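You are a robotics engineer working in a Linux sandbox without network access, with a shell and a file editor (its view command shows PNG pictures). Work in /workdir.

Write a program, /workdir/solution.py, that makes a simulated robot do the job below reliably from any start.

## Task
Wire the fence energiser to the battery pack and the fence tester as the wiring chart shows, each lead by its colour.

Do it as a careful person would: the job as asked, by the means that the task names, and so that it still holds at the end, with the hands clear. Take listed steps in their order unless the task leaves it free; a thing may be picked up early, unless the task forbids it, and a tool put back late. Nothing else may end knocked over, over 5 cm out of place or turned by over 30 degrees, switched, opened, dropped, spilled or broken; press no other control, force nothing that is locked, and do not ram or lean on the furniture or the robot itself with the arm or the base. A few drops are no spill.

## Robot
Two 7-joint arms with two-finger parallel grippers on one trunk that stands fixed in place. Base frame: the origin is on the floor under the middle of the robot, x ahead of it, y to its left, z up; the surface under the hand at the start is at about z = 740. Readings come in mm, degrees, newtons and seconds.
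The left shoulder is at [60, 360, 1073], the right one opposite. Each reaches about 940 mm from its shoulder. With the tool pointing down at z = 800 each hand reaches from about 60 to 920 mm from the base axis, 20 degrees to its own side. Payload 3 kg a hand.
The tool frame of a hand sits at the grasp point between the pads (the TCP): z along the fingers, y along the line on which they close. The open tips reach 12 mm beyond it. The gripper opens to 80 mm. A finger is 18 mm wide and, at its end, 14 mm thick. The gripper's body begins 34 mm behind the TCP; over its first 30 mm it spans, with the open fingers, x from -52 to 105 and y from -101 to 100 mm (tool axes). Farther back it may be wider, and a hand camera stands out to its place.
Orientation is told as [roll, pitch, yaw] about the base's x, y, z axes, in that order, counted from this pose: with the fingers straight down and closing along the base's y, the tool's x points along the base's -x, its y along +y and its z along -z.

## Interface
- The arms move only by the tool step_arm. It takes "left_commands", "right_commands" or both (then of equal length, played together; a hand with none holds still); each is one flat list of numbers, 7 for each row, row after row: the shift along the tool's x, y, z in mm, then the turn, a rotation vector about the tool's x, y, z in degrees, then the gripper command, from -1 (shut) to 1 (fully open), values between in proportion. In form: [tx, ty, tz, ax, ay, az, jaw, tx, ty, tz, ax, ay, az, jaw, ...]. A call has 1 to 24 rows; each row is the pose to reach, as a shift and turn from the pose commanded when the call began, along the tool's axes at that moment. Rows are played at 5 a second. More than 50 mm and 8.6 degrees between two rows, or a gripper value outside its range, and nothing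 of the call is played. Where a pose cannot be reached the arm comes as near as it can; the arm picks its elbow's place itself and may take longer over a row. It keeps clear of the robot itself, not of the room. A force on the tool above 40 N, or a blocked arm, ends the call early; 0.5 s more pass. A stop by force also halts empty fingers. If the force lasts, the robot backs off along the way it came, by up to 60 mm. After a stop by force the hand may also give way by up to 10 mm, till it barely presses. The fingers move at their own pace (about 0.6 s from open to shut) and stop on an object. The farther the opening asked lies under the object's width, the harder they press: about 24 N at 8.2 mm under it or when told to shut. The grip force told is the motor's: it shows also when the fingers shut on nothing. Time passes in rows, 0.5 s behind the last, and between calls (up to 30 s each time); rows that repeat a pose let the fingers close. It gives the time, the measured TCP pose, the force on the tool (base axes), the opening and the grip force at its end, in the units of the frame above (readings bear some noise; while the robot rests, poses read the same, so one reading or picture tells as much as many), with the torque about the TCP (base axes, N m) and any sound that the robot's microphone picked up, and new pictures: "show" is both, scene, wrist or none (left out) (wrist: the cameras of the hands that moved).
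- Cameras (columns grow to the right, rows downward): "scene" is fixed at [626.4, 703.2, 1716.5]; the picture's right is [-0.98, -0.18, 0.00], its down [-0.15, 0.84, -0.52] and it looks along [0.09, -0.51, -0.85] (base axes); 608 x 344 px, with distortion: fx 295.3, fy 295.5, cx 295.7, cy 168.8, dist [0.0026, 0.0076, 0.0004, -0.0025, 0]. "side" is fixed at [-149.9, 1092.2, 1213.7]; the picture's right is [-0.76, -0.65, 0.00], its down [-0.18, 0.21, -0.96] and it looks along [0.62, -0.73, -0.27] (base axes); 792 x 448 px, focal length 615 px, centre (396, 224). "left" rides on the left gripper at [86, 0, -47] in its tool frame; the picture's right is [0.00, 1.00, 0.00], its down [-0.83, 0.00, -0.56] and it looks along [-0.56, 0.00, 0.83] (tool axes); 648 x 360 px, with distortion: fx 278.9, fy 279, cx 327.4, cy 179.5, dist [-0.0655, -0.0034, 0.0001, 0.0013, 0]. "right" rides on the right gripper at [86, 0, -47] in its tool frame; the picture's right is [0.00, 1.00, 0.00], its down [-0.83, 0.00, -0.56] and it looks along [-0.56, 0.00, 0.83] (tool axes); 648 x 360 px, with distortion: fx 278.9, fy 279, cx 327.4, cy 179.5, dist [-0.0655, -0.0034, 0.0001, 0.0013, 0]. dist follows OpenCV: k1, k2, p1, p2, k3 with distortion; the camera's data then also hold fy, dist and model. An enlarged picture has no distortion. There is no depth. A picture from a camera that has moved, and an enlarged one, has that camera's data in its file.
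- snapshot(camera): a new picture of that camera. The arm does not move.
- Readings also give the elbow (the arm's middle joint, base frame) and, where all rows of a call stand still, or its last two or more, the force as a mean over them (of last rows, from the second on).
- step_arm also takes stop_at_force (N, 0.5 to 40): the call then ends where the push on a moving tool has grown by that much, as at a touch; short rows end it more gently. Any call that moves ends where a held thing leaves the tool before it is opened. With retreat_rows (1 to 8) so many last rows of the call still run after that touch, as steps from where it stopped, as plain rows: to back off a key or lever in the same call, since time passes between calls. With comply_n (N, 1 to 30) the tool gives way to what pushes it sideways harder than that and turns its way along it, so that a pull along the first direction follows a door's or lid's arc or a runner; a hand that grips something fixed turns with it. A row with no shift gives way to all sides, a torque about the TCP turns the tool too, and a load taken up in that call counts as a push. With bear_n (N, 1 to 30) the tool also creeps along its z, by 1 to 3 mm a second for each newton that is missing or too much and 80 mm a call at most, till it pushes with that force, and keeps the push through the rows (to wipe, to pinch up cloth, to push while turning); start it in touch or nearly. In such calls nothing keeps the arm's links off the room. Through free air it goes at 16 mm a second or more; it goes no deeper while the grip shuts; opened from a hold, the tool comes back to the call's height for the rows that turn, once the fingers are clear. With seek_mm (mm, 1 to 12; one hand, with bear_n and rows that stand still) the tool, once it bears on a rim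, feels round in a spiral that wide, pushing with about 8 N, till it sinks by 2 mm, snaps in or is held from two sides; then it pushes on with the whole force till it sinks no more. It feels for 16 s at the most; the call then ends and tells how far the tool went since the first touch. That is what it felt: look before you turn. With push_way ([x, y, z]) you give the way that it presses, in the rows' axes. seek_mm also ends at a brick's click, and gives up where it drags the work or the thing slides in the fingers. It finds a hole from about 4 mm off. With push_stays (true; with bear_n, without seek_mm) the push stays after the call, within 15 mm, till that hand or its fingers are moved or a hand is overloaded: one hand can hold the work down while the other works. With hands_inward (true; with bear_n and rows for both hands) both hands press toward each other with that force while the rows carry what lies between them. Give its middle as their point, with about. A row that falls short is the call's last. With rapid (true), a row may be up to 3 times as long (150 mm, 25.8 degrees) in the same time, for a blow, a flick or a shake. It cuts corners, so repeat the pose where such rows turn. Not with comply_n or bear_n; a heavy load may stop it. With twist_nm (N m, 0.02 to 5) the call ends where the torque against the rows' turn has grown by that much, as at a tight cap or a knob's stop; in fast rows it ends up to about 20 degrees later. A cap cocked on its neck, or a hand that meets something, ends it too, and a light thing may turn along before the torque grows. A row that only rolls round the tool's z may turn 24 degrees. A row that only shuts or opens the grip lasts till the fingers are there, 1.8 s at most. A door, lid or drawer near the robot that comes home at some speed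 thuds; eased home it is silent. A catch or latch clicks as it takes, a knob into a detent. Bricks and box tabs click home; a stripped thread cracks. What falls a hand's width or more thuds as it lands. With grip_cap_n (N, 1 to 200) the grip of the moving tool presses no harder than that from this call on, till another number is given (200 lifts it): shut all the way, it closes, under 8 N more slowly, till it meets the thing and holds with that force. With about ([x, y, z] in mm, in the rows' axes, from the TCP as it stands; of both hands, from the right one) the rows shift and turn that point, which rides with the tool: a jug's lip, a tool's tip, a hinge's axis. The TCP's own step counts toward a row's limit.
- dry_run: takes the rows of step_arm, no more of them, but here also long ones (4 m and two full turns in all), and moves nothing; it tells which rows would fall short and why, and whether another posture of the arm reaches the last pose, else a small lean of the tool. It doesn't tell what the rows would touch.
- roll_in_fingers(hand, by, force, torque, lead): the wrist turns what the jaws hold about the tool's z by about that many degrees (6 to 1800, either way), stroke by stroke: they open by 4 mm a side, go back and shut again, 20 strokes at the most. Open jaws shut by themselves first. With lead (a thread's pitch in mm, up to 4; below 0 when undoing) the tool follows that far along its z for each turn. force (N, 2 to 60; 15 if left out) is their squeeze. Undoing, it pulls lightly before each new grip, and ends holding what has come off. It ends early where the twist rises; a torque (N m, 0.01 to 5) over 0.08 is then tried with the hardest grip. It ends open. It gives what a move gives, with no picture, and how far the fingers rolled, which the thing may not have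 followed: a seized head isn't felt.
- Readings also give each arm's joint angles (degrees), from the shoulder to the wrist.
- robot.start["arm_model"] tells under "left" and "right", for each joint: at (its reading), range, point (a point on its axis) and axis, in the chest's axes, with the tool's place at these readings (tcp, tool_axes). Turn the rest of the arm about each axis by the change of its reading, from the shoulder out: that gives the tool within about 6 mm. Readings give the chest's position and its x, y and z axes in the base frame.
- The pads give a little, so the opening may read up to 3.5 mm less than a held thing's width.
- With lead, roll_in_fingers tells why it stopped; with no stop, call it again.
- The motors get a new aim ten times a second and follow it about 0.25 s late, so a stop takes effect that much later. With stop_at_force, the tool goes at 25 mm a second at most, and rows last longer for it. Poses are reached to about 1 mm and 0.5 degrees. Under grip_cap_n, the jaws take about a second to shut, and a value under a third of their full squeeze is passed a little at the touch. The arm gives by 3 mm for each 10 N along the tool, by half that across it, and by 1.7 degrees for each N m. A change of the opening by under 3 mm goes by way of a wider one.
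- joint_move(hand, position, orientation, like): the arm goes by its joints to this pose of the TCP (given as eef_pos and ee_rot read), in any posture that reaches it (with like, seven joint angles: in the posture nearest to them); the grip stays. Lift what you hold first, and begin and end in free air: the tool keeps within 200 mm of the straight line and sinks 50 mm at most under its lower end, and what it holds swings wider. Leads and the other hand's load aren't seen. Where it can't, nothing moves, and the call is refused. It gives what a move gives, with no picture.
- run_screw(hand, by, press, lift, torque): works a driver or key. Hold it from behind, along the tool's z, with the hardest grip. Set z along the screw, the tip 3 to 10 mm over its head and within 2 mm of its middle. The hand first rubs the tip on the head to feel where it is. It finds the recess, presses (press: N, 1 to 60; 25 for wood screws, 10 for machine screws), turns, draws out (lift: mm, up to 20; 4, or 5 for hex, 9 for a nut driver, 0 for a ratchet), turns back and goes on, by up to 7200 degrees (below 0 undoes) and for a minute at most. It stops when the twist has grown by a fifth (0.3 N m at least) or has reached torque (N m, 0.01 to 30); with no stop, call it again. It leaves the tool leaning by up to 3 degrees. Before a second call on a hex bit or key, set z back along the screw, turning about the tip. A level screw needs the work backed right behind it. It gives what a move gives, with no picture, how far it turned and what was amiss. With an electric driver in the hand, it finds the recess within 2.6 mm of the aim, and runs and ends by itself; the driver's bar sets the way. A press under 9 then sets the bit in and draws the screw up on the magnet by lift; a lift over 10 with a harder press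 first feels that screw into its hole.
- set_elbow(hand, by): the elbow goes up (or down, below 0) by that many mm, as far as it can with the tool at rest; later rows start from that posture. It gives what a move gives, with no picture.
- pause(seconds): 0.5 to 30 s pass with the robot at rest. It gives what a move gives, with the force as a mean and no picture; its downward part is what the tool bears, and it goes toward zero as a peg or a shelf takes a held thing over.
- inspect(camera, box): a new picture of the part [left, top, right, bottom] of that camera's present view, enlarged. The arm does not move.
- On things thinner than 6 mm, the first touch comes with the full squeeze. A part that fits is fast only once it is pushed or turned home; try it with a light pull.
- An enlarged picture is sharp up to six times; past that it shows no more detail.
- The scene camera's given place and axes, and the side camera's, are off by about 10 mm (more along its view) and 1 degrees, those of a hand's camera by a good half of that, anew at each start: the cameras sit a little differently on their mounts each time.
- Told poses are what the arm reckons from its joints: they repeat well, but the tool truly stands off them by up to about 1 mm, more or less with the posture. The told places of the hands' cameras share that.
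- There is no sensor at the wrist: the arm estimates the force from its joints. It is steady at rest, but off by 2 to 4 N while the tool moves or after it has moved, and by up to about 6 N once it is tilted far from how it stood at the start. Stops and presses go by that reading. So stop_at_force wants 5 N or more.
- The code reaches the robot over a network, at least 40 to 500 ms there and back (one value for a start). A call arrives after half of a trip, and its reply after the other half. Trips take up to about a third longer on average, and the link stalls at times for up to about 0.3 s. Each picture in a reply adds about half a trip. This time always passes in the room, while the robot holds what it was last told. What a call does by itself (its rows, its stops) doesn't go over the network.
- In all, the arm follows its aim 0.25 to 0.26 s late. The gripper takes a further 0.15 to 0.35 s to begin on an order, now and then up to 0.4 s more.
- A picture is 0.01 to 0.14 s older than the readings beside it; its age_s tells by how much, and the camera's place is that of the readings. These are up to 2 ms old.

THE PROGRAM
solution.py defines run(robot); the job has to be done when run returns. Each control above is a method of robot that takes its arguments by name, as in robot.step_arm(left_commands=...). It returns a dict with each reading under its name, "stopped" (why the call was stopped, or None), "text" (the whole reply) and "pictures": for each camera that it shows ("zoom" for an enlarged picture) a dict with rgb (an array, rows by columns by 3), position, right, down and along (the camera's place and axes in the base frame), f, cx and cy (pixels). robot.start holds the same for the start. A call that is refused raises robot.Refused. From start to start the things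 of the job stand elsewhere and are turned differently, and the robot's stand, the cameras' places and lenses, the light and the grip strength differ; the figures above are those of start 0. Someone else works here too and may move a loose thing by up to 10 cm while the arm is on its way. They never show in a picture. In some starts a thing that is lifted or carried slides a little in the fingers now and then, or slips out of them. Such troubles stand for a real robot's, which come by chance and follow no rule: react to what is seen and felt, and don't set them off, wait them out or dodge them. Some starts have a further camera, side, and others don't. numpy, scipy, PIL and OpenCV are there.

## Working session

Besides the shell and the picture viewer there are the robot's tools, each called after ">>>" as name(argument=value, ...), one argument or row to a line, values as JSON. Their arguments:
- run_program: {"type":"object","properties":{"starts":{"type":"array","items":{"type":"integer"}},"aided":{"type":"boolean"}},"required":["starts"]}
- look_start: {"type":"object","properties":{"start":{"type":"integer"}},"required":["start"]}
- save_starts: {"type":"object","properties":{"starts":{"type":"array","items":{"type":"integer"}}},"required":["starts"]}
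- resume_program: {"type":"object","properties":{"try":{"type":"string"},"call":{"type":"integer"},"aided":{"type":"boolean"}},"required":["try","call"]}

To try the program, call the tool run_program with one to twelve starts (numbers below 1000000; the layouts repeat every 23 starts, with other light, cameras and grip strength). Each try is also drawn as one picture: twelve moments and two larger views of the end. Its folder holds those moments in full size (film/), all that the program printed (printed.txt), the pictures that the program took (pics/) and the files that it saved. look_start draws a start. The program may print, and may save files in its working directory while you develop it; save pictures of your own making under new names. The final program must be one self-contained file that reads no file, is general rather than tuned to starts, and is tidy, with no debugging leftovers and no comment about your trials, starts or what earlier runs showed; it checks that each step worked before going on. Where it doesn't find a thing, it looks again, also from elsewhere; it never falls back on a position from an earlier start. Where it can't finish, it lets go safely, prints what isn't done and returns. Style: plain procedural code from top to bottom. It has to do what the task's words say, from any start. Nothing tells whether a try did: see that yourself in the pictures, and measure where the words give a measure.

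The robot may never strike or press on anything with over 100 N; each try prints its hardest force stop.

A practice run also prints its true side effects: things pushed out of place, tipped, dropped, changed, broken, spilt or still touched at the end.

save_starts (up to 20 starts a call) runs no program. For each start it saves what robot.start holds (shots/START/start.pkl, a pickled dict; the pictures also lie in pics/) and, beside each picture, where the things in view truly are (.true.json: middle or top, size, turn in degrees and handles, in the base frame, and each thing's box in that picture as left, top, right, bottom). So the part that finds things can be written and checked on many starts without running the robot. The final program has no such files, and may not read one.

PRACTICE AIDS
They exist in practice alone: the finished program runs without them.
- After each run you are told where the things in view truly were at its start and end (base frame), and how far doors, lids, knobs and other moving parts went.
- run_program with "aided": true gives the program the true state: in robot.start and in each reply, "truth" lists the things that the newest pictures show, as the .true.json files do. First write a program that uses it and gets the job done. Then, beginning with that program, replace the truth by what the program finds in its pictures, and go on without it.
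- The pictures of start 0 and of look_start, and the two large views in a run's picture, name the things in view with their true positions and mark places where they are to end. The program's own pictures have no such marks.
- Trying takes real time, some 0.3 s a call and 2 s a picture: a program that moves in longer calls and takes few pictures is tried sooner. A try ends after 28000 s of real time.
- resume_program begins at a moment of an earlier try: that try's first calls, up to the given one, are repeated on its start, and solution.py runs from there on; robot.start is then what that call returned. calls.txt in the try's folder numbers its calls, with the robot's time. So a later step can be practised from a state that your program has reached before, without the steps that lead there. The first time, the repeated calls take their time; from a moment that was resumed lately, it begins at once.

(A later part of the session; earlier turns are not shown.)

```bash
cd /workdir && ls runs/025_start589 && ls runs/025_start589/pics | wc -l && cat runs/025_start589/printed.txt | head -50 && wc -l runs/025_start589/calls.txt && ls runs/025_start589/film
```

```text
calls.txt
film
film.png
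pics
printed.txt
solution.py
214
Not done: the black lead is not home in the battery's MINUS socket.
370 runs/025_start589/calls.txt
00_0s.png
01_39s.png
02_79s.png
03_110s.png
04_149s.png
05_192s.png
06_267s.png
07_336s.png
08_423s.png
09_538s.png
10_748s.png
11_847s.png
```

```bash
cd /workdir && cat solution.py | sed -n 1,620p
```

```text
"""Wires the fence energiser to the battery pack and the fence tester.

Each hand works on the two leads of its own side, guided by its own camera. All
lengths are in mm, all angles in degrees, all places in the robot's base frame.
"""
import itertools
import math

import cv2
import numpy as np
from scipy.ndimage import maximum_filter1d
from scipy.optimize import least_squares
from scipy.spatial.transform import Rotation

# The wiring chart: for each lead, its socket on the energiser and its socket on the other unit.
WIRING = {
    "red": (("energiser", "PLUS"), ("battery", "PLUS")),
    "black": (("energiser", "MINUS"), ("battery", "MINUS")),
    "orange": (("energiser", "FENCE"), ("tester", "FENCE")),
    "green": (("energiser", "EARTH"), ("tester", "EARTH")),
}
# Tints are (log red/green, log green/blue, log green), each against the bare table.
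UNITS = {
    "battery": {"width": 120, "panel": 110, "height": 110, "tint": (-0.16, -0.33, -0.55),
                "sockets": {"PLUS": 26, "MINUS": -26}},
    "energiser": {"width": 210, "panel": 196, "height": 120, "tint": (-0.7, 0.14, -0.5),
                  "sockets": {"PLUS": 75, "MINUS": 26, "EARTH": -26, "FENCE": -75}},
    "tester": {"width": 120, "panel": 110, "height": 110, "tint": (0.1, 1.3, -0.2),
               "sockets": {"FENCE": 26, "EARTH": -26}},
}
BATTEN_DEPTHS, BATTEN_HEIGHT = (100, 165), 45  # depths are counted back from a unit's face
HANDLE_DEPTHS, HANDLE_HEIGHT = (35, 65), 145
LEAD_TINTS = {"red": (0.8, -0.22, -0.6), "black": (-0.13, -0.29, -0.6),
              "orange": (0.44, 0.4, -0.13), "green": (-0.85, 0.24, 0.0)}
PANEL_TINT = (-0.07, -0.16, -1.2)
LETTERING_TINT = (-0.1, -0.2, -0.65)
RING_TINT = (-0.15, -0.25, 0.15)
WOOD_TINT = (0.18, 0.4, 4.7)
TINT_WEIGHTS = np.float32([1, 1, 0.5])

# Of each hand's two leads, the one with the inner socket on the energiser is named last.
HANDS = {
    "left": {"out": 1, "unit": "battery", "leads": ("red", "black")},
    "right": {"out": -1, "unit": "tester", "leads": ("orange", "green")},
}
TABLE_Z = 740.0
SOCKET_Z = TABLE_Z + 40
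PLUG_Z = TABLE_Z + 6.5
CARRY_Z = TABLE_Z + 76
TRAVEL_Z = TABLE_Z + 180
LANE_GAP = 65  # plugs are carried this far in front of the units
LANE_TILT = 30
CABLE_LENGTH = 380
# After each look that leads to nothing the hand looks from elsewhere, goes nearer to obstacles and takes poorer moves.
LOOK_SHIFTS = [(0, 0), (-20, -90), (-40, 70), (0, -180)]
MARGINS = [8, 5, 3, 3]
SHIFT_COSTS = [220, 260, 320, 600]
MOST_LOOKS = 22
MAP_SHAPE = (600, 800)
PLUG_SCORE = 0.6
UNIT_SCORE = 0.55
PIN_SCORE = 0.55
RING_MARGIN = 4.3  # so much of a socket's ring shows round a plug that is home
SEATED_GAP = 2.1

GRIP_BACK = 7  # from the barrel's middle back to the TCP
GRIP_RISE = 9.4  # from the plug's axis up to the TCP
HOME_GAP = 15 + GRIP_BACK  # from the TCP to the face when the plug is home
PIN_IN = 10.5  # a plug less short of home than this has its pin in the hole
JAW_WIDE, JAW_AJAR, JAW_PINCH = 80, 24, 1
BARREL_WIDTHS, LEAD_WIDTHS = (9.5, 14), (JAW_PINCH + 0.6, 36)
PINCH_SKEWS, PINCH_TILTS = (0, 15, -15, 30, -30), (0, -15, 15, 30, 43)
LOW_LIFT, HIGH_LIFT = 16, 58  # a pinched lead is raised so far, to pass over what lies or over what hangs
GRIP_SKEWS, GRIP_TILTS = (0, -12, 12, -24, 24, -34), (35, 43)
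PROBE_PITCH, PROBE_COUNT = 1.8, 23
FAST, STEADY, SLOW = 45, 22, 12  # mm a row
ELBOW_OUT = [-50, 30, 50, 120, -70, 45, -100]
# The hand as blocks in the tool's axes: the body, its rear block, the camera and the wrist.
HAND_BLOCKS = [((-22, 22), (-101, 101), (-100, -34)), ((-52, -22), (-16, 16), (-81, -45)),
               ((75, 108), (-13, 13), (-85, -50)), ((-45, 45), (-93, 93), (-130, -100)),
               ((-50, 50), (-50, 50), (-220, -130))]

UP = np.array([0.0, 0.0, 1.0])
FLIP = np.diag([1.0, -1.0, -1.0])
TOOL_DOWN = np.diag([-1.0, 1.0, -1.0])
STATE = {"mount": {"left": np.zeros(6), "right": np.zeros(6)}, "units": {}}


def ahead(yaw):
    """The level unit vector of a heading."""
    return np.array([math.cos(math.radians(yaw)), math.sin(math.radians(yaw)), 0.0])


def told_pose(reading, hand):
    turn = Rotation.from_euler("xyz", reading[hand + "_ee_rot"], degrees=True).as_matrix()
    return np.array(reading[hand + "_eef_pos"], float), turn @ TOOL_DOWN


# ---------------------------------------------------------------- pictures

def make_view(picture, hand, reading):
    """A hand camera's picture with its lens, its told place and the fingers masked out."""
    across, down = picture["f"], picture.get("fy", picture["f"])
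    view = {
        "hand": hand,
        "rgb": np.ascontiguousarray(picture["rgb"], np.uint8),
        "lens": np.array([[across, 0, picture["cx"] - 0.5], [0, down, picture["cy"] - 0.5], [0, 0, 1]]),
        "dist": np.array(picture.get("dist", np.zeros(5)), float),
        "position": np.array(picture["position"], float),
        "axes": np.column_stack([picture["right"], picture["down"], picture["along"]]),
        "tool": told_pose(reading, hand),
    }
    view["open"] = np.ones(view["rgb"].shape[:2], np.uint8)
    tcp, axes = view["tool"]
    gap = reading[hand + "_width"] / 2
    for side in (-1, 1):
        outline = [(-2, 15), (17, 15), (30, -22), (-2, -22), (30, -34), (-2, -34)]
        corners = np.array([[x, side * (gap + y), z] for x in (-12, 12) for y, z in outline])
        pixels = project(view, tcp + corners @ axes.T)
        cv2.fillConvexPoly(view["open"], cv2.convexHull(pixels[pixels[:, 1] > 0].astype(np.int32)), 0)
    return view


def camera_frame(view):
    """Place and axes of the camera, corrected for how it sits on its mount."""
    mount = STATE["mount"][view["hand"]]
    turn = Rotation.from_rotvec(mount[3:], degrees=True).as_matrix()
    return view["position"] + view["axes"] @ mount[:3], view["axes"] @ turn


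def project(view, points):
    """Pixels of base-frame points; far outside the picture for what the lens cannot show."""
    origin, axes = camera_frame(view)
    local = (np.asarray(points, float) - origin) @ axes
    depth = np.maximum(local[..., 2], 1e-3)
    x, y = local[..., 0] / depth, local[..., 1] / depth
    k1, k2, p1, p2, k3 = view["dist"]
    r2 = np.minimum(x * x + y * y, 3.0)
    radial = 1 + r2 * (k1 + r2 * (k2 + r2 * k3))
    u = x * radial + 2 * p1 * x * y + p2 * (r2 + 2 * x * x)
    v = y * radial + p1 * (r2 + 2 * y * y) + 2 * p2 * x * y
    lens = view["lens"]
    pixels = np.stack([lens[0, 0] * u + lens[0, 2], lens[1, 1] * v + lens[1, 2]], -1)
    return np.where((r2 < 3.0)[..., None], pixels, -1000.0)


def on_level(view, pixels, height):
    """Where the rays through these pixels meet the level plane at that height."""
    origin, axes = camera_frame(view)
    stop = (cv2.TERM_CRITERIA_COUNT, 20, 0)
    pixels = np.asarray(pixels, float).reshape(-1, 1, 2)
    flat = cv2.undistortPointsIter(pixels, view["lens"], view["dist"], None, None, stop)
    rays = np.column_stack([flat.reshape(-1, 2), np.ones(len(flat))]) @ axes.T
    return origin + rays * ((height - origin[2]) / rays[:, 2:])


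def sample(view, points, image=None):
    """The picture's values at a grid of base-frame points, and which of them it shows."""
    pixels = project(view, points).astype(np.float32)
    image = view["rgb"] if image is None else image
    values = cv2.remap(image.astype(np.float32), pixels, None, cv2.INTER_LINEAR, borderMode=cv2.BORDER_REPLICATE)
    return values, cv2.remap(view["open"], pixels, None, cv2.INTER_NEAREST) > 0


def level_grid(corner, shape, height, pitch=1.0):
    """Points of a level map whose rows run along x and whose columns run along y."""
    rows, columns = np.indices(shape)
    return np.stack([corner[0] + rows * pitch, corner[1] + columns * pitch, np.full(shape, float(height))], -1)


def disc(diameter):
    return cv2.getStructuringElement(cv2.MORPH_ELLIPSE, (diameter, diameter))


def grain_matches(views, corner, reach):
    """Pixel pairs at which two views show the same patch of the table's grain."""
    grid = level_grid(corner, (MAP_SHAPE[0] // 2, MAP_SHAPE[1] // 2), TABLE_Z, 2.0)
    maps = []
    for view in views:
        grey = cv2.GaussianBlur(np.log(view["rgb"].mean(2, dtype=np.float32) + 8), (0, 0), 1.0)
        flat, seen = sample(view, grid, grey)
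        bare = cv2.erode((seen & looks_bare(sample(view, grid, tints(view))[0])).astype(np.float32), disc(5))
        mean = cv2.GaussianBlur(flat * bare, (0, 0), 5) / (cv2.GaussianBlur(bare, (0, 0), 5) + 1e-6)
        maps.append((np.clip(flat - mean, -0.15, 0.15) * bare, cv2.blur(bare, (25, 25)) > 0.6))
    matches = []
    edge = 12 + reach
    for a, b in itertools.combinations(range(len(views)), 2):
        pairs = []
        for row, column in itertools.product(*(range(edge, size - edge, 10) for size in grid.shape[:2])):
            if not (maps[a][1][row, column] and maps[b][1][row, column]):
                continue
            patch = maps[a][0][row - 12:row + 13, column - 12:column + 13]
            window = maps[b][0][row - edge:row + edge + 1, column - edge:column + edge + 1]
            score = cv2.matchTemplate(window, patch, cv2.TM_CCOEFF_NORMED)
            i, j = np.unravel_index(score.argmax(), score.shape)
            if score[i, j] > 0.6 and 0 < i < 2 * reach and 0 < j < 2 * reach:
                peak = np.array([i + peak_offset(score[i - 1:i + 2, j]), j + peak_offset(score[i, j - 1:j + 2])])
                pairs.append([grid[row, column], grid[row, column] + 2.0 * np.append(peak - reach, 0)])
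        if pairs:
            pairs = np.array(pairs)
            matches.append((views[a], project(views[a], pairs[:, 0]), views[b], project(views[b], pairs[:, 1])))
    return matches


def peak_offset(three):
    """Where the parabola through three samples peaks, from the middle one."""
    return (three[0] - three[2]) / (2 * min(three[0] - 2 * three[1] + three[2], -1e-9))


def best_fit(fits):
    """The fit with the highest score, which is its first item."""
    return max(fits, key=lambda fit: fit[0])


def calibrate(hand, views, corner):
    """Finds how the camera sits on its mount: the table's grain must agree in all views."""
    def misfit(mount):
        STATE["mount"][hand] = mount
        gaps = np.vstack([on_level(a, at_a, TABLE_Z) - on_level(b, at_b, TABLE_Z) for a, at_a, b, at_b in matches])
        return np.concatenate([gaps[:, :2].ravel(), mount[:3] / 12, mount[3:] / 1.2])

    for reach in (16, 3):
        matches = grain_matches(views, corner, reach)
        for scale in (4.0, 0.7):
            fit = least_squares(misfit, STATE["mount"][hand], loss="cauchy", f_scale=scale)
            STATE["mount"][hand] = fit.x
    return np.sum(np.abs(fit.fun) < 1.0) > 80


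def tints(view):
    """The tint of every pixel against that of the bare table, which takes out exposure and colour cast."""
    if "tints" not in view:
        red, green, blue = cv2.split(np.log(cv2.GaussianBlur(view["rgb"].astype(np.float32), (0, 0), 0.7) + 8))
        image = np.dstack([red - green, green - blue, green])
        woody = (view["open"] > 0) & (np.abs(image[..., :2] - WOOD_TINT[:2]) < [0.13, 0.25]).all(2)
        view["tints"] = image - np.float32(np.median(image[woody], 0) if woody.sum() > 500 else WOOD_TINT)
    return view["tints"]


def looks_bare(image):
    """Where an image of tints shows a bare table top."""
    redness, yellowness, light = cv2.split(cv2.GaussianBlur(image[..., :3], (0, 0), 1.0))
    return (np.abs(redness) < 0.13) & (np.abs(yellowness) < 0.2) & (light > -0.75)


# ---------------------------------------------------------------- the three units

def face_template(name, pitch):
    """How a unit's face looks from 6 to 86 mm above the table, columns running along y."""
    unit = UNITS[name]
    rows, columns = np.indices((80, unit["width"] - 6))
    up, across = rows + 6.5, columns - columns.mean()
    image = np.full(rows.shape + (3,), unit["tint"], np.float32)
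    image[(np.abs(across) < unit["panel"] / 2) & (up > 20) & (up < 76)] = PANEL_TINT
    for offset in unit["sockets"].values():
        radius = np.hypot(across - offset, up - 39.5)
        image[(radius > 2.5) & (radius < 9.5)] = RING_TINT
        image[(np.abs(across - offset) < 21) & (up > 60) & (up < 70)] = LETTERING_TINT
    image = cv2.GaussianBlur(image, (0, 0), 1.0)
    return cv2.resize(image, None, fx=1 / pitch, fy=1 / pitch, interpolation=cv2.INTER_AREA)


def match_face(view, template, pitch, middle, yaw, reach):
    """Slides a face's template along one upright plane: the best score and the face's middle there."""
    rows, columns = np.indices((template.shape[0], template.shape[1] + 2 * reach))
    across = (columns - columns.mean()) * pitch
    points = middle + across[..., None] * ahead(yaw + 90) + (6 + (rows[..., None] + 0.5) * pitch) * UP
    image, seen = sample(view, points, tints(view))
    image[~seen] = LETTERING_TINT
    image[..., 0] = np.minimum(image[..., 0], 0.15)
    score = cv2.matchTemplate(image, template, cv2.TM_CCOEFF_NORMED)[0]
    best = 1 + score[1:-1].argmax()
    left = (best - reach + np.clip(peak_offset(score[best - 1:best + 2]), -1, 1)) * pitch
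    return score[best], middle + left * ahead(yaw + 90), yaw


def find_unit(view, name, near, yaw=0.0):
    """The foot of a unit's face and its heading, searched up to 12 cm round a place."""
    coarse, fine = face_template(name, 4), face_template(name, 1)
    rough = best_fit(match_face(view, coarse, 4, near + [shift, 0, 0], yaw + turn, 32)
                     for shift in range(-120, 121, 3) for turn in range(-24, 25, 3))
    score, middle, yaw = best_fit(match_face(view, fine, 1, *start, 6) for start in (rough[1:], (near, yaw)))
    for step in (1.5, 0.8, 0.4):
        score, middle, yaw = best_fit(match_face(view, fine, 1, middle + shift * ahead(yaw), yaw + turn, 6)
                                      for shift, turn in itertools.product(step * np.arange(-2, 3), repeat=2))
    return {"middle": middle, "yaw": yaw, "score": score}


def unit_corners(name, depth=(0, 100), grown=0):
    """The four corners on the table of a unit's body, or of a slice of it behind its face."""
    unit = STATE["units"][name]
    half = UNITS[name]["width"] / 2 + grown
    outline = [(depth[0] - grown, -half), (depth[0] - grown, half), (depth[1] + grown, half), (depth[1] + grown, -half)]
    return unit["middle"] + np.array(outline) @ [ahead(unit["yaw"]), ahead(unit["yaw"] + 90)]


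def socket_pose(socket):
    """The mouth of a socket, and the heading along which a plug goes in."""
    name, label = socket
    unit = STATE["units"][name]
    foot = unit["middle"] + UNITS[name]["sockets"][label] * ahead(unit["yaw"] + 90)
    return foot + (SOCKET_Z - TABLE_Z) * UP, unit["yaw"]


def seating_gap(view, socket):
    """How far a plug stands out from home, told by how much of the socket's pale ring shows behind its barrel."""
    mouth, yaw = socket_pose(socket)
    sight = mouth - camera_frame(view)[0]
    slide = sight / (sight @ ahead(yaw)) - ahead(yaw)
    way = slide / np.linalg.norm(slide)
    along, across = np.mgrid[-13:12:0.25, -2:2.1:0.5]
    image, _ = sample(view, mouth + along[..., None] * way + across[..., None] * np.cross(way, ahead(yaw)))
    pale = image.min(2).mean(1)
    shown = 0.25 * np.sum(pale > (pale[:36].max() + pale.min()) / 2)
    return (shown - RING_MARGIN) / np.linalg.norm(slide)


# ---------------------------------------------------------------- leads and obstacles

def level_map(views, corner, shape, height):
    """The views merged into one map of 1 mm cells: where each lead lies, and where the table is bare."""
    grid = level_grid(corner, shape, height)
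    merged = np.zeros(shape + (3,), np.float32)
    nearest = np.full(shape, np.inf)
    bare = np.zeros(shape, bool)
    for view in views:
        origin = camera_frame(view)[0]
        hidden = np.zeros(shape, np.uint8)
        for name in STATE["units"]:
            foot = unit_corners(name)
            stretch = (origin[2] - height) / max(origin[2] - TABLE_Z - UNITS[name]["height"], 10)
            outline = np.concatenate([foot, origin + stretch * (foot - origin)])[:, :2] - corner[:2]
            cv2.fillConvexPoly(hidden, cv2.convexHull(np.int32(outline[:, ::-1])), 1)
        image, seen = sample(view, grid, tints(view))
        seen &= hidden == 0
        distance = np.where(seen, np.linalg.norm(grid - origin, axis=2), np.inf)
        merged[distance < nearest] = image[distance < nearest]
        nearest = np.minimum(nearest, distance)
        bare |= seen & looks_bare(image)
    seen = np.isfinite(nearest)
    merged[..., 2] -= cv2.medianBlur(np.clip(128 + 50 * merged[..., 2], 0, 255).astype(np.uint8), 51) / 50 - 128 / 50
    red_light = merged[..., 0] + merged[..., 2]
    merged *= TINT_WEIGHTS
    leads = {}
    for colour, tint in LEAD_TINTS.items():
        tint = np.float32(tint) * TINT_WEIGHTS
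        share = merged @ tint / (tint @ tint)
        astray = np.linalg.norm(merged - share[..., None] * tint, axis=2) / np.linalg.norm(tint)
        leads[colour] = np.clip((share - 0.5 * astray - 0.2) / 0.4, 0, 1) * seen
    return {"corner": np.array(corner[:2], float), "height": height, "leads": leads,
            "seen": seen, "bare": bare, "dark": seen & (merged[..., 2] < -0.15), "red_light": red_light}


def look_up(scene, layer, points):
    """A map layer's values under base-frame points."""
    cells = np.clip(np.rint(np.asarray(points)[..., :2] - scene["corner"]).astype(int), 0, np.array(layer.shape) - 1)
    return layer[cells[..., 0], cells[..., 1]]


def strip(scene, layer, point, yaw, along, across):
    """A map layer's values on a 1 mm raster laid at a point, rows along the heading and columns to its left."""
    offsets = np.moveaxis(np.mgrid[along[0]:along[1] + 1, across[0]:across[1] + 1], 0, -1)
    cells = (point + offsets @ [ahead(yaw), ahead(yaw + 90)])[..., :2] - scene["corner"]
    return cv2.remap(np.asarray(layer, np.float32), np.float32(cells[..., ::-1]), None, cv2.INTER_LINEAR)


def plug_template():
    """Weights for a plug seen from above, rows running toward its pin, the barrel's middle in the centre."""
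    along, across = np.mgrid[-40:41, -12:13]
    half_width = np.where(along >= -15, 6.5, np.interp(along, [-27, -15], [2.3, 4.7]))
    body = (along <= 15) & (np.abs(across) <= half_width)
    around = ~body & (along > -27) & (along < 28) & (np.abs(across) <= half_width + 4)
    return np.float32(body / body.sum() - around / around.sum()) / 2


def match_plug(evidence, template, cell, yaw):
    """The best score of a plug with this heading near a cell, and its middle."""
    axes = np.column_stack([ahead(yaw)[:2], ahead(yaw + 90)[:2]])
    cells = cell + np.moveaxis(np.mgrid[-56:57, -17:18], 0, -1) @ axes.T
    patch = cv2.remap(evidence, np.float32(cells[..., ::-1]), None, cv2.INTER_LINEAR)
    score = cv2.matchTemplate(patch, template, cv2.TM_CCORR)
    i, j = np.add(np.unravel_index(score[1:-1, 1:-1].argmax(), score[1:-1, 1:-1].shape), 1)
    shift = [i - 16, j - 5] + np.clip([peak_offset(score[i - 1:i + 2, j]), peak_offset(score[i, j - 1:j + 2])], -1, 1)
    return score[i, j], cell + axes @ shift, yaw


def find_plugs(scene, colour, least_score):
    """The plugs of a lead that lie at the map's height, the best match first."""
    own = scene["leads"][colour]
    others = np.max([mask for name, mask in scene["leads"].items() if name != colour], 0)
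    evidence = np.float32((own - (1 - own) * (1 - others)) * scene["seen"])
    template = plug_template()
    thick = cv2.filter2D(np.float32(own), -1, disc(13) / disc(13).sum())
    thick *= scene.get("on_table", True) & ~scene["bare"]
    plugs = []
    for _ in range(10):
        cell = np.array(np.unravel_index(thick.argmax(), thick.shape))
        if thick.max() < 0.6:
            break
        cv2.circle(thick, cell[::-1].tolist(), 24, 0, -1)
        score, cell, yaw = best_fit(match_plug(evidence, template, cell, yaw) for yaw in range(-180, 180, 8))
        score, cell, yaw = best_fit(match_plug(evidence, template, cell, yaw + turn) for turn in range(-7, 8))
        middle = np.append(scene["corner"] + cell, scene["height"])
        if score > least_score and all(np.linalg.norm(middle - plug["middle"]) > 12 for plug in plugs):
            plugs.append({"middle": middle, "yaw": float(yaw), "score": score})
    return sorted(plugs, key=lambda plug: -plug["score"])


def trace_cable(scene, colour, plug):
    """Points 10 mm apart along a plug's cable, also under other leads, as far as it can be followed."""
    covered = 0.15 * np.max(list(scene["leads"].values()), 0)
    mask = cv2.GaussianBlur(np.float32(np.maximum(scene["leads"][colour], covered)), (0, 0), 1.5)
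    point, yaw = plug["middle"] - 27 * ahead(plug["yaw"]), plug["yaw"] + 180
    points = [point]
    for _ in range(CABLE_LENGTH // 10):
        turns = np.arange(-45, 46, 3)
        rays = point + np.arange(3, 17)[:, None, None] * np.array([ahead(yaw + turn) for turn in turns])
        support = look_up(scene, mask, rays).mean(0) * np.cos(np.radians(turns)) ** 0.5
        if support.max() < 0.08:
            break
        yaw += turns[support.argmax()]
        section = point + 10 * ahead(yaw) + np.arange(-3, 4)[:, None] * ahead(yaw + 90)
        point = np.average(section, 0, look_up(scene, mask, section) ** 2 + 0.02)
        points.append(point)
    return np.array(points)


def table_edge(view, corner):
    """How far ahead the table's front edge is: where the bare wood begins."""
    image, seen = sample(view, level_grid(corner, (200, MAP_SHAPE[1]), TABLE_Z), tints(view))
    warmth = np.clip(image[..., 0] + image[..., 1], -0.2, 0.1)
    return corner[0] + 3 + np.argmax(((warmth[6:] - warmth[:-6]) * (seen[6:] & seen[:-6])).sum(1))


def side_edge(scene, out):
    """How far out to the side the table top ends: at the dark gap to the next one, or else beyond the map."""
    rows = np.arange(10, 350) + int(STATE["edge"] - scene["corner"][0])
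    dark = cv2.dilate(np.uint8(scene["dark"]), disc(5)).take(rows, 0, mode="clip").mean(0)
    return out * (scene["corner"][1] + dark.argmax()) if dark.max() > 0.72 else math.inf


def cells_of(scene, points):
    """A map's (column, row) pairs under base-frame points, to draw with."""
    return np.int32(points[:, 1::-1] - scene["corner"][::-1])


def mark_obstacles(scene, margin):
    """Adds to a map the heights to keep above and the places where a loose plug can lie.

    The obstacles are the units, the plugs in them, and whatever is neither table nor lead.
    """
    edge = int(STATE["edge"] - scene["corner"][0])
    strange = cv2.morphologyEx(np.uint8(scene["seen"] & ~scene["bare"]), cv2.MORPH_OPEN, disc(35))
    strange[:edge + 10] = 0
    solids, plugs = 90 * cv2.dilate(strange, disc(21)), np.zeros_like(strange)
    for name in STATE["units"]:
        cv2.fillConvexPoly(solids, cells_of(scene, unit_corners(name, BATTEN_DEPTHS)), BATTEN_HEIGHT)
        cv2.fillConvexPoly(solids, cells_of(scene, unit_corners(name)), UNITS[name]["height"])
    cv2.fillConvexPoly(solids, cells_of(scene, unit_corners("battery", HANDLE_DEPTHS)), HANDLE_HEIGHT)
    for mouth, yaw in map(socket_pose, STATE["plugged"]):
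        outline = mouth + np.array([(0, -10), (0, 10), (-43, 10), (-43, -10)]) @ [ahead(yaw), ahead(yaw + 90)]
        cv2.fillConvexPoly(plugs, cells_of(scene, outline), SOCKET_Z + 7.5 - TABLE_Z)
    scene["on_table"] = cv2.erode(cv2.dilate(solids, disc(41)), disc(55)) == 0
    scene["on_table"][:max(edge - 10, 0)] = False
    solids = cv2.dilate(solids, disc(2 * margin + 1))
    scene["heights"] = TABLE_Z + np.maximum(plugs, (solids + margin) * (solids > 0)) - 1


# ---------------------------------------------------------------- motion
# A pose is [x, y, z, yaw, tilt, roll]. At yaw 0 the hand's camera is on the far side; tilt leans the wrist back.

def pose_at(position, yaw, tilt):
    return np.array([*position, yaw, tilt, 0.0])


def shifted(pose, shift):
    return np.concatenate([pose[:3] + shift, pose[3:]])


def at_height(pose, height):
    return shifted(pose, (height - pose[2]) * UP)


def tool_axes(pose):
    return Rotation.from_euler("ZYX", pose[3:] * [1, -1, 1], degrees=True).as_matrix() @ FLIP


def measured_pose(hand):
    position, axes = told_pose(STATE["reading"], hand)
    return np.concatenate([position, Rotation.from_matrix(axes @ FLIP).as_euler("ZYX", degrees=True) * [1, -1, 1]])


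def way_points(start, poses, stride):
    """The path from a pose through others, cut into steps no longer than the stride."""
    points = []
    for before, after in zip([start, *poses], poses):
        steps = max(np.linalg.norm(after[:3] - before[:3]), 6 * np.linalg.norm(after[3:] - before[3:]), 1) / stride
        points.extend(np.linspace(before, after, math.ceil(steps) + 1)[1:])
    return points


def rows_for(hand, points):
    start = STATE["aim"][hand]
    back = tool_axes(start).T
    rows = [[*back @ (point[:3] - start[:3]), *Rotation.from_matrix(back @ tool_axes(point)).as_rotvec(degrees=True),
             STATE["jaw"][hand] / 40 - 1] for point in points]
    return {hand + "_commands": np.ravel(rows).tolist()}


def move(robot, hand, poses, stride=FAST, jaw=None, **options):
    """Takes a hand through the poses; tells whether it arrived without being stopped."""
    if jaw is not None:
        STATE["jaw"][hand] = jaw
    points = way_points(STATE["aim"][hand], [*poses, poses[-1]], stride)
    for first in range(0, len(points), 24):
        part = points[first:first + 24]
        STATE["reading"] = robot.step_arm(**rows_for(hand, part), **options)
        if STATE["reading"]["stopped"] or np.abs(measured_pose(hand) - part[-1]).max() > 5:
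            STATE["aim"][hand] = measured_pose(hand)
            return False
        STATE["aim"][hand] = part[-1]
    return True


def set_jaw(robot, hand, jaw):
    """Opens or shuts the fingers where the hand stands."""
    move(robot, hand, [STATE["aim"][hand]] * 2, jaw=jaw)


def swing(robot, hand, pose):
    """Goes to a pose by the joints, into the posture with the elbow out; the hand stays if that is refused."""
    angles = Rotation.from_matrix(tool_axes(pose) @ TOOL_DOWN).as_euler("xyz", degrees=True).tolist()
    try:
        STATE["reading"] = robot.joint_move(hand=hand, position=pose[:3].tolist(), orientation=angles, like=ELBOW_OUT)
    except robot.Refused:
        return
    STATE["aim"][hand] = measured_pose(hand) if STATE["reading"]["stopped"] else pose


def in_reach(robot, hand, poses):
    return "every row is in reach" in robot.dry_run(**rows_for(hand, poses))["text"]


def route(hand, pose):
    """The way of an empty hand to a pose: over the tops of the units unless it stays well in front of them."""
    start = STATE["aim"][hand]
    if max(start[0], pose[0]) < front_line() - 60 and max(abs(start[3]), abs(pose[3])) < 20:
        height = TABLE_Z + 100
    else:
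        height = TRAVEL_Z
    return [at_height(start, max(start[2], height)), at_height(pose, max(pose[2], height)), pose]


def travel(robot, hand, pose, jaw=JAW_WIDE):
    """Takes an empty hand to a pose; an arm that gets stuck on the way is first put into a better posture."""
    if move(robot, hand, route(hand, pose), jaw=jaw):
        return True
    move(robot, hand, [at_height(STATE["aim"][hand], TRAVEL_Z + 80)])
    swing(robot, hand, look_pose(hand, "rest"))
    return move(robot, hand, route(hand, pose))


def picture(robot, hand):
    return make_view(robot.snapshot(camera=hand)["pictures"][hand], hand, STATE["reading"])


def hand_points():
    """Points all through the hand and its fingers, in the tool's axes."""
    blocks = HAND_BLOCKS + [((-9, 9), (-27, 27), (-10, 12)), ((-12, 12), (-38, 38), (-34, -10))]
    spans = [[np.linspace(low, high, math.ceil((high - low) / 18) + 1) for low, high in block] for block in blocks]
    return np.array([point for span in spans for point in itertools.product(*span)])


def hand_clear(scene, poses):
    """Whether the hand stays off all obstacles on its way through the poses."""
    for pose in [poses[0], *way_points(poses[0], poses[1:], 40)]:
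        points = pose[:3] + STATE["hand_points"] @ tool_axes(pose).T
        if (points[:, 2] < look_up(scene, scene["heights"], points)).any():
            return False
    return True


# ---------------------------------------------------------------- looking round

def front_line():
    """How far ahead the nearest corner of any unit is."""
    return min(unit_corners(name)[:, 0].min() for name in STATE["units"])


def look_pose(hand, kind, shift=(0, 0)):
    """A place to look from, reckoned from where the row of units was found."""
    x, y, z, yaw, tilt = {
        "turned": (-65, 380, 200, 90, 10),
        "far": (40, 320, 215, 20, 32),
        "near": (-150, 290, 250, 20, 35),
        "sockets": (-135, 120, 110, 0, 55),
        "rest": (-130, 380, 280, 25, 25),
    }[kind]
    out = HANDS[hand]["out"]
    pose = pose_at(STATE["bench"] + [x + shift[0], out * (y + shift[1]), z], out * yaw, tilt)
    if kind == "sockets":
        pose[0] = min(pose[0], front_line() - 115 + shift[0])
    return pose


def find_bench(views):
    """Where the energiser's face is, searched round the largest green patch; None if no view shows it."""
    grid = level_grid((400, -500), (140, 220), TABLE_Z + UNITS["energiser"]["height"], 5.0)
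    green, shown = np.zeros(grid.shape[:2]), np.zeros(grid.shape[:2])
    for view in views:
        image, seen = sample(view, grid, tints(view))
        green += seen & (image[..., 0] < -0.3) & (image[..., 1] > -0.3)
        shown += seen
    lid = cv2.blur((green / np.maximum(shown, 1)) ** 2, (43, 21))
    near = np.append(grid[np.unravel_index(lid.argmax(), lid.shape)][:2], TABLE_Z)
    unit = max((find_unit(view, "energiser", near) for view in views), key=lambda unit: unit["score"])
    return unit["middle"] if unit["score"] > UNIT_SCORE else None


def map_corner(hand):
```

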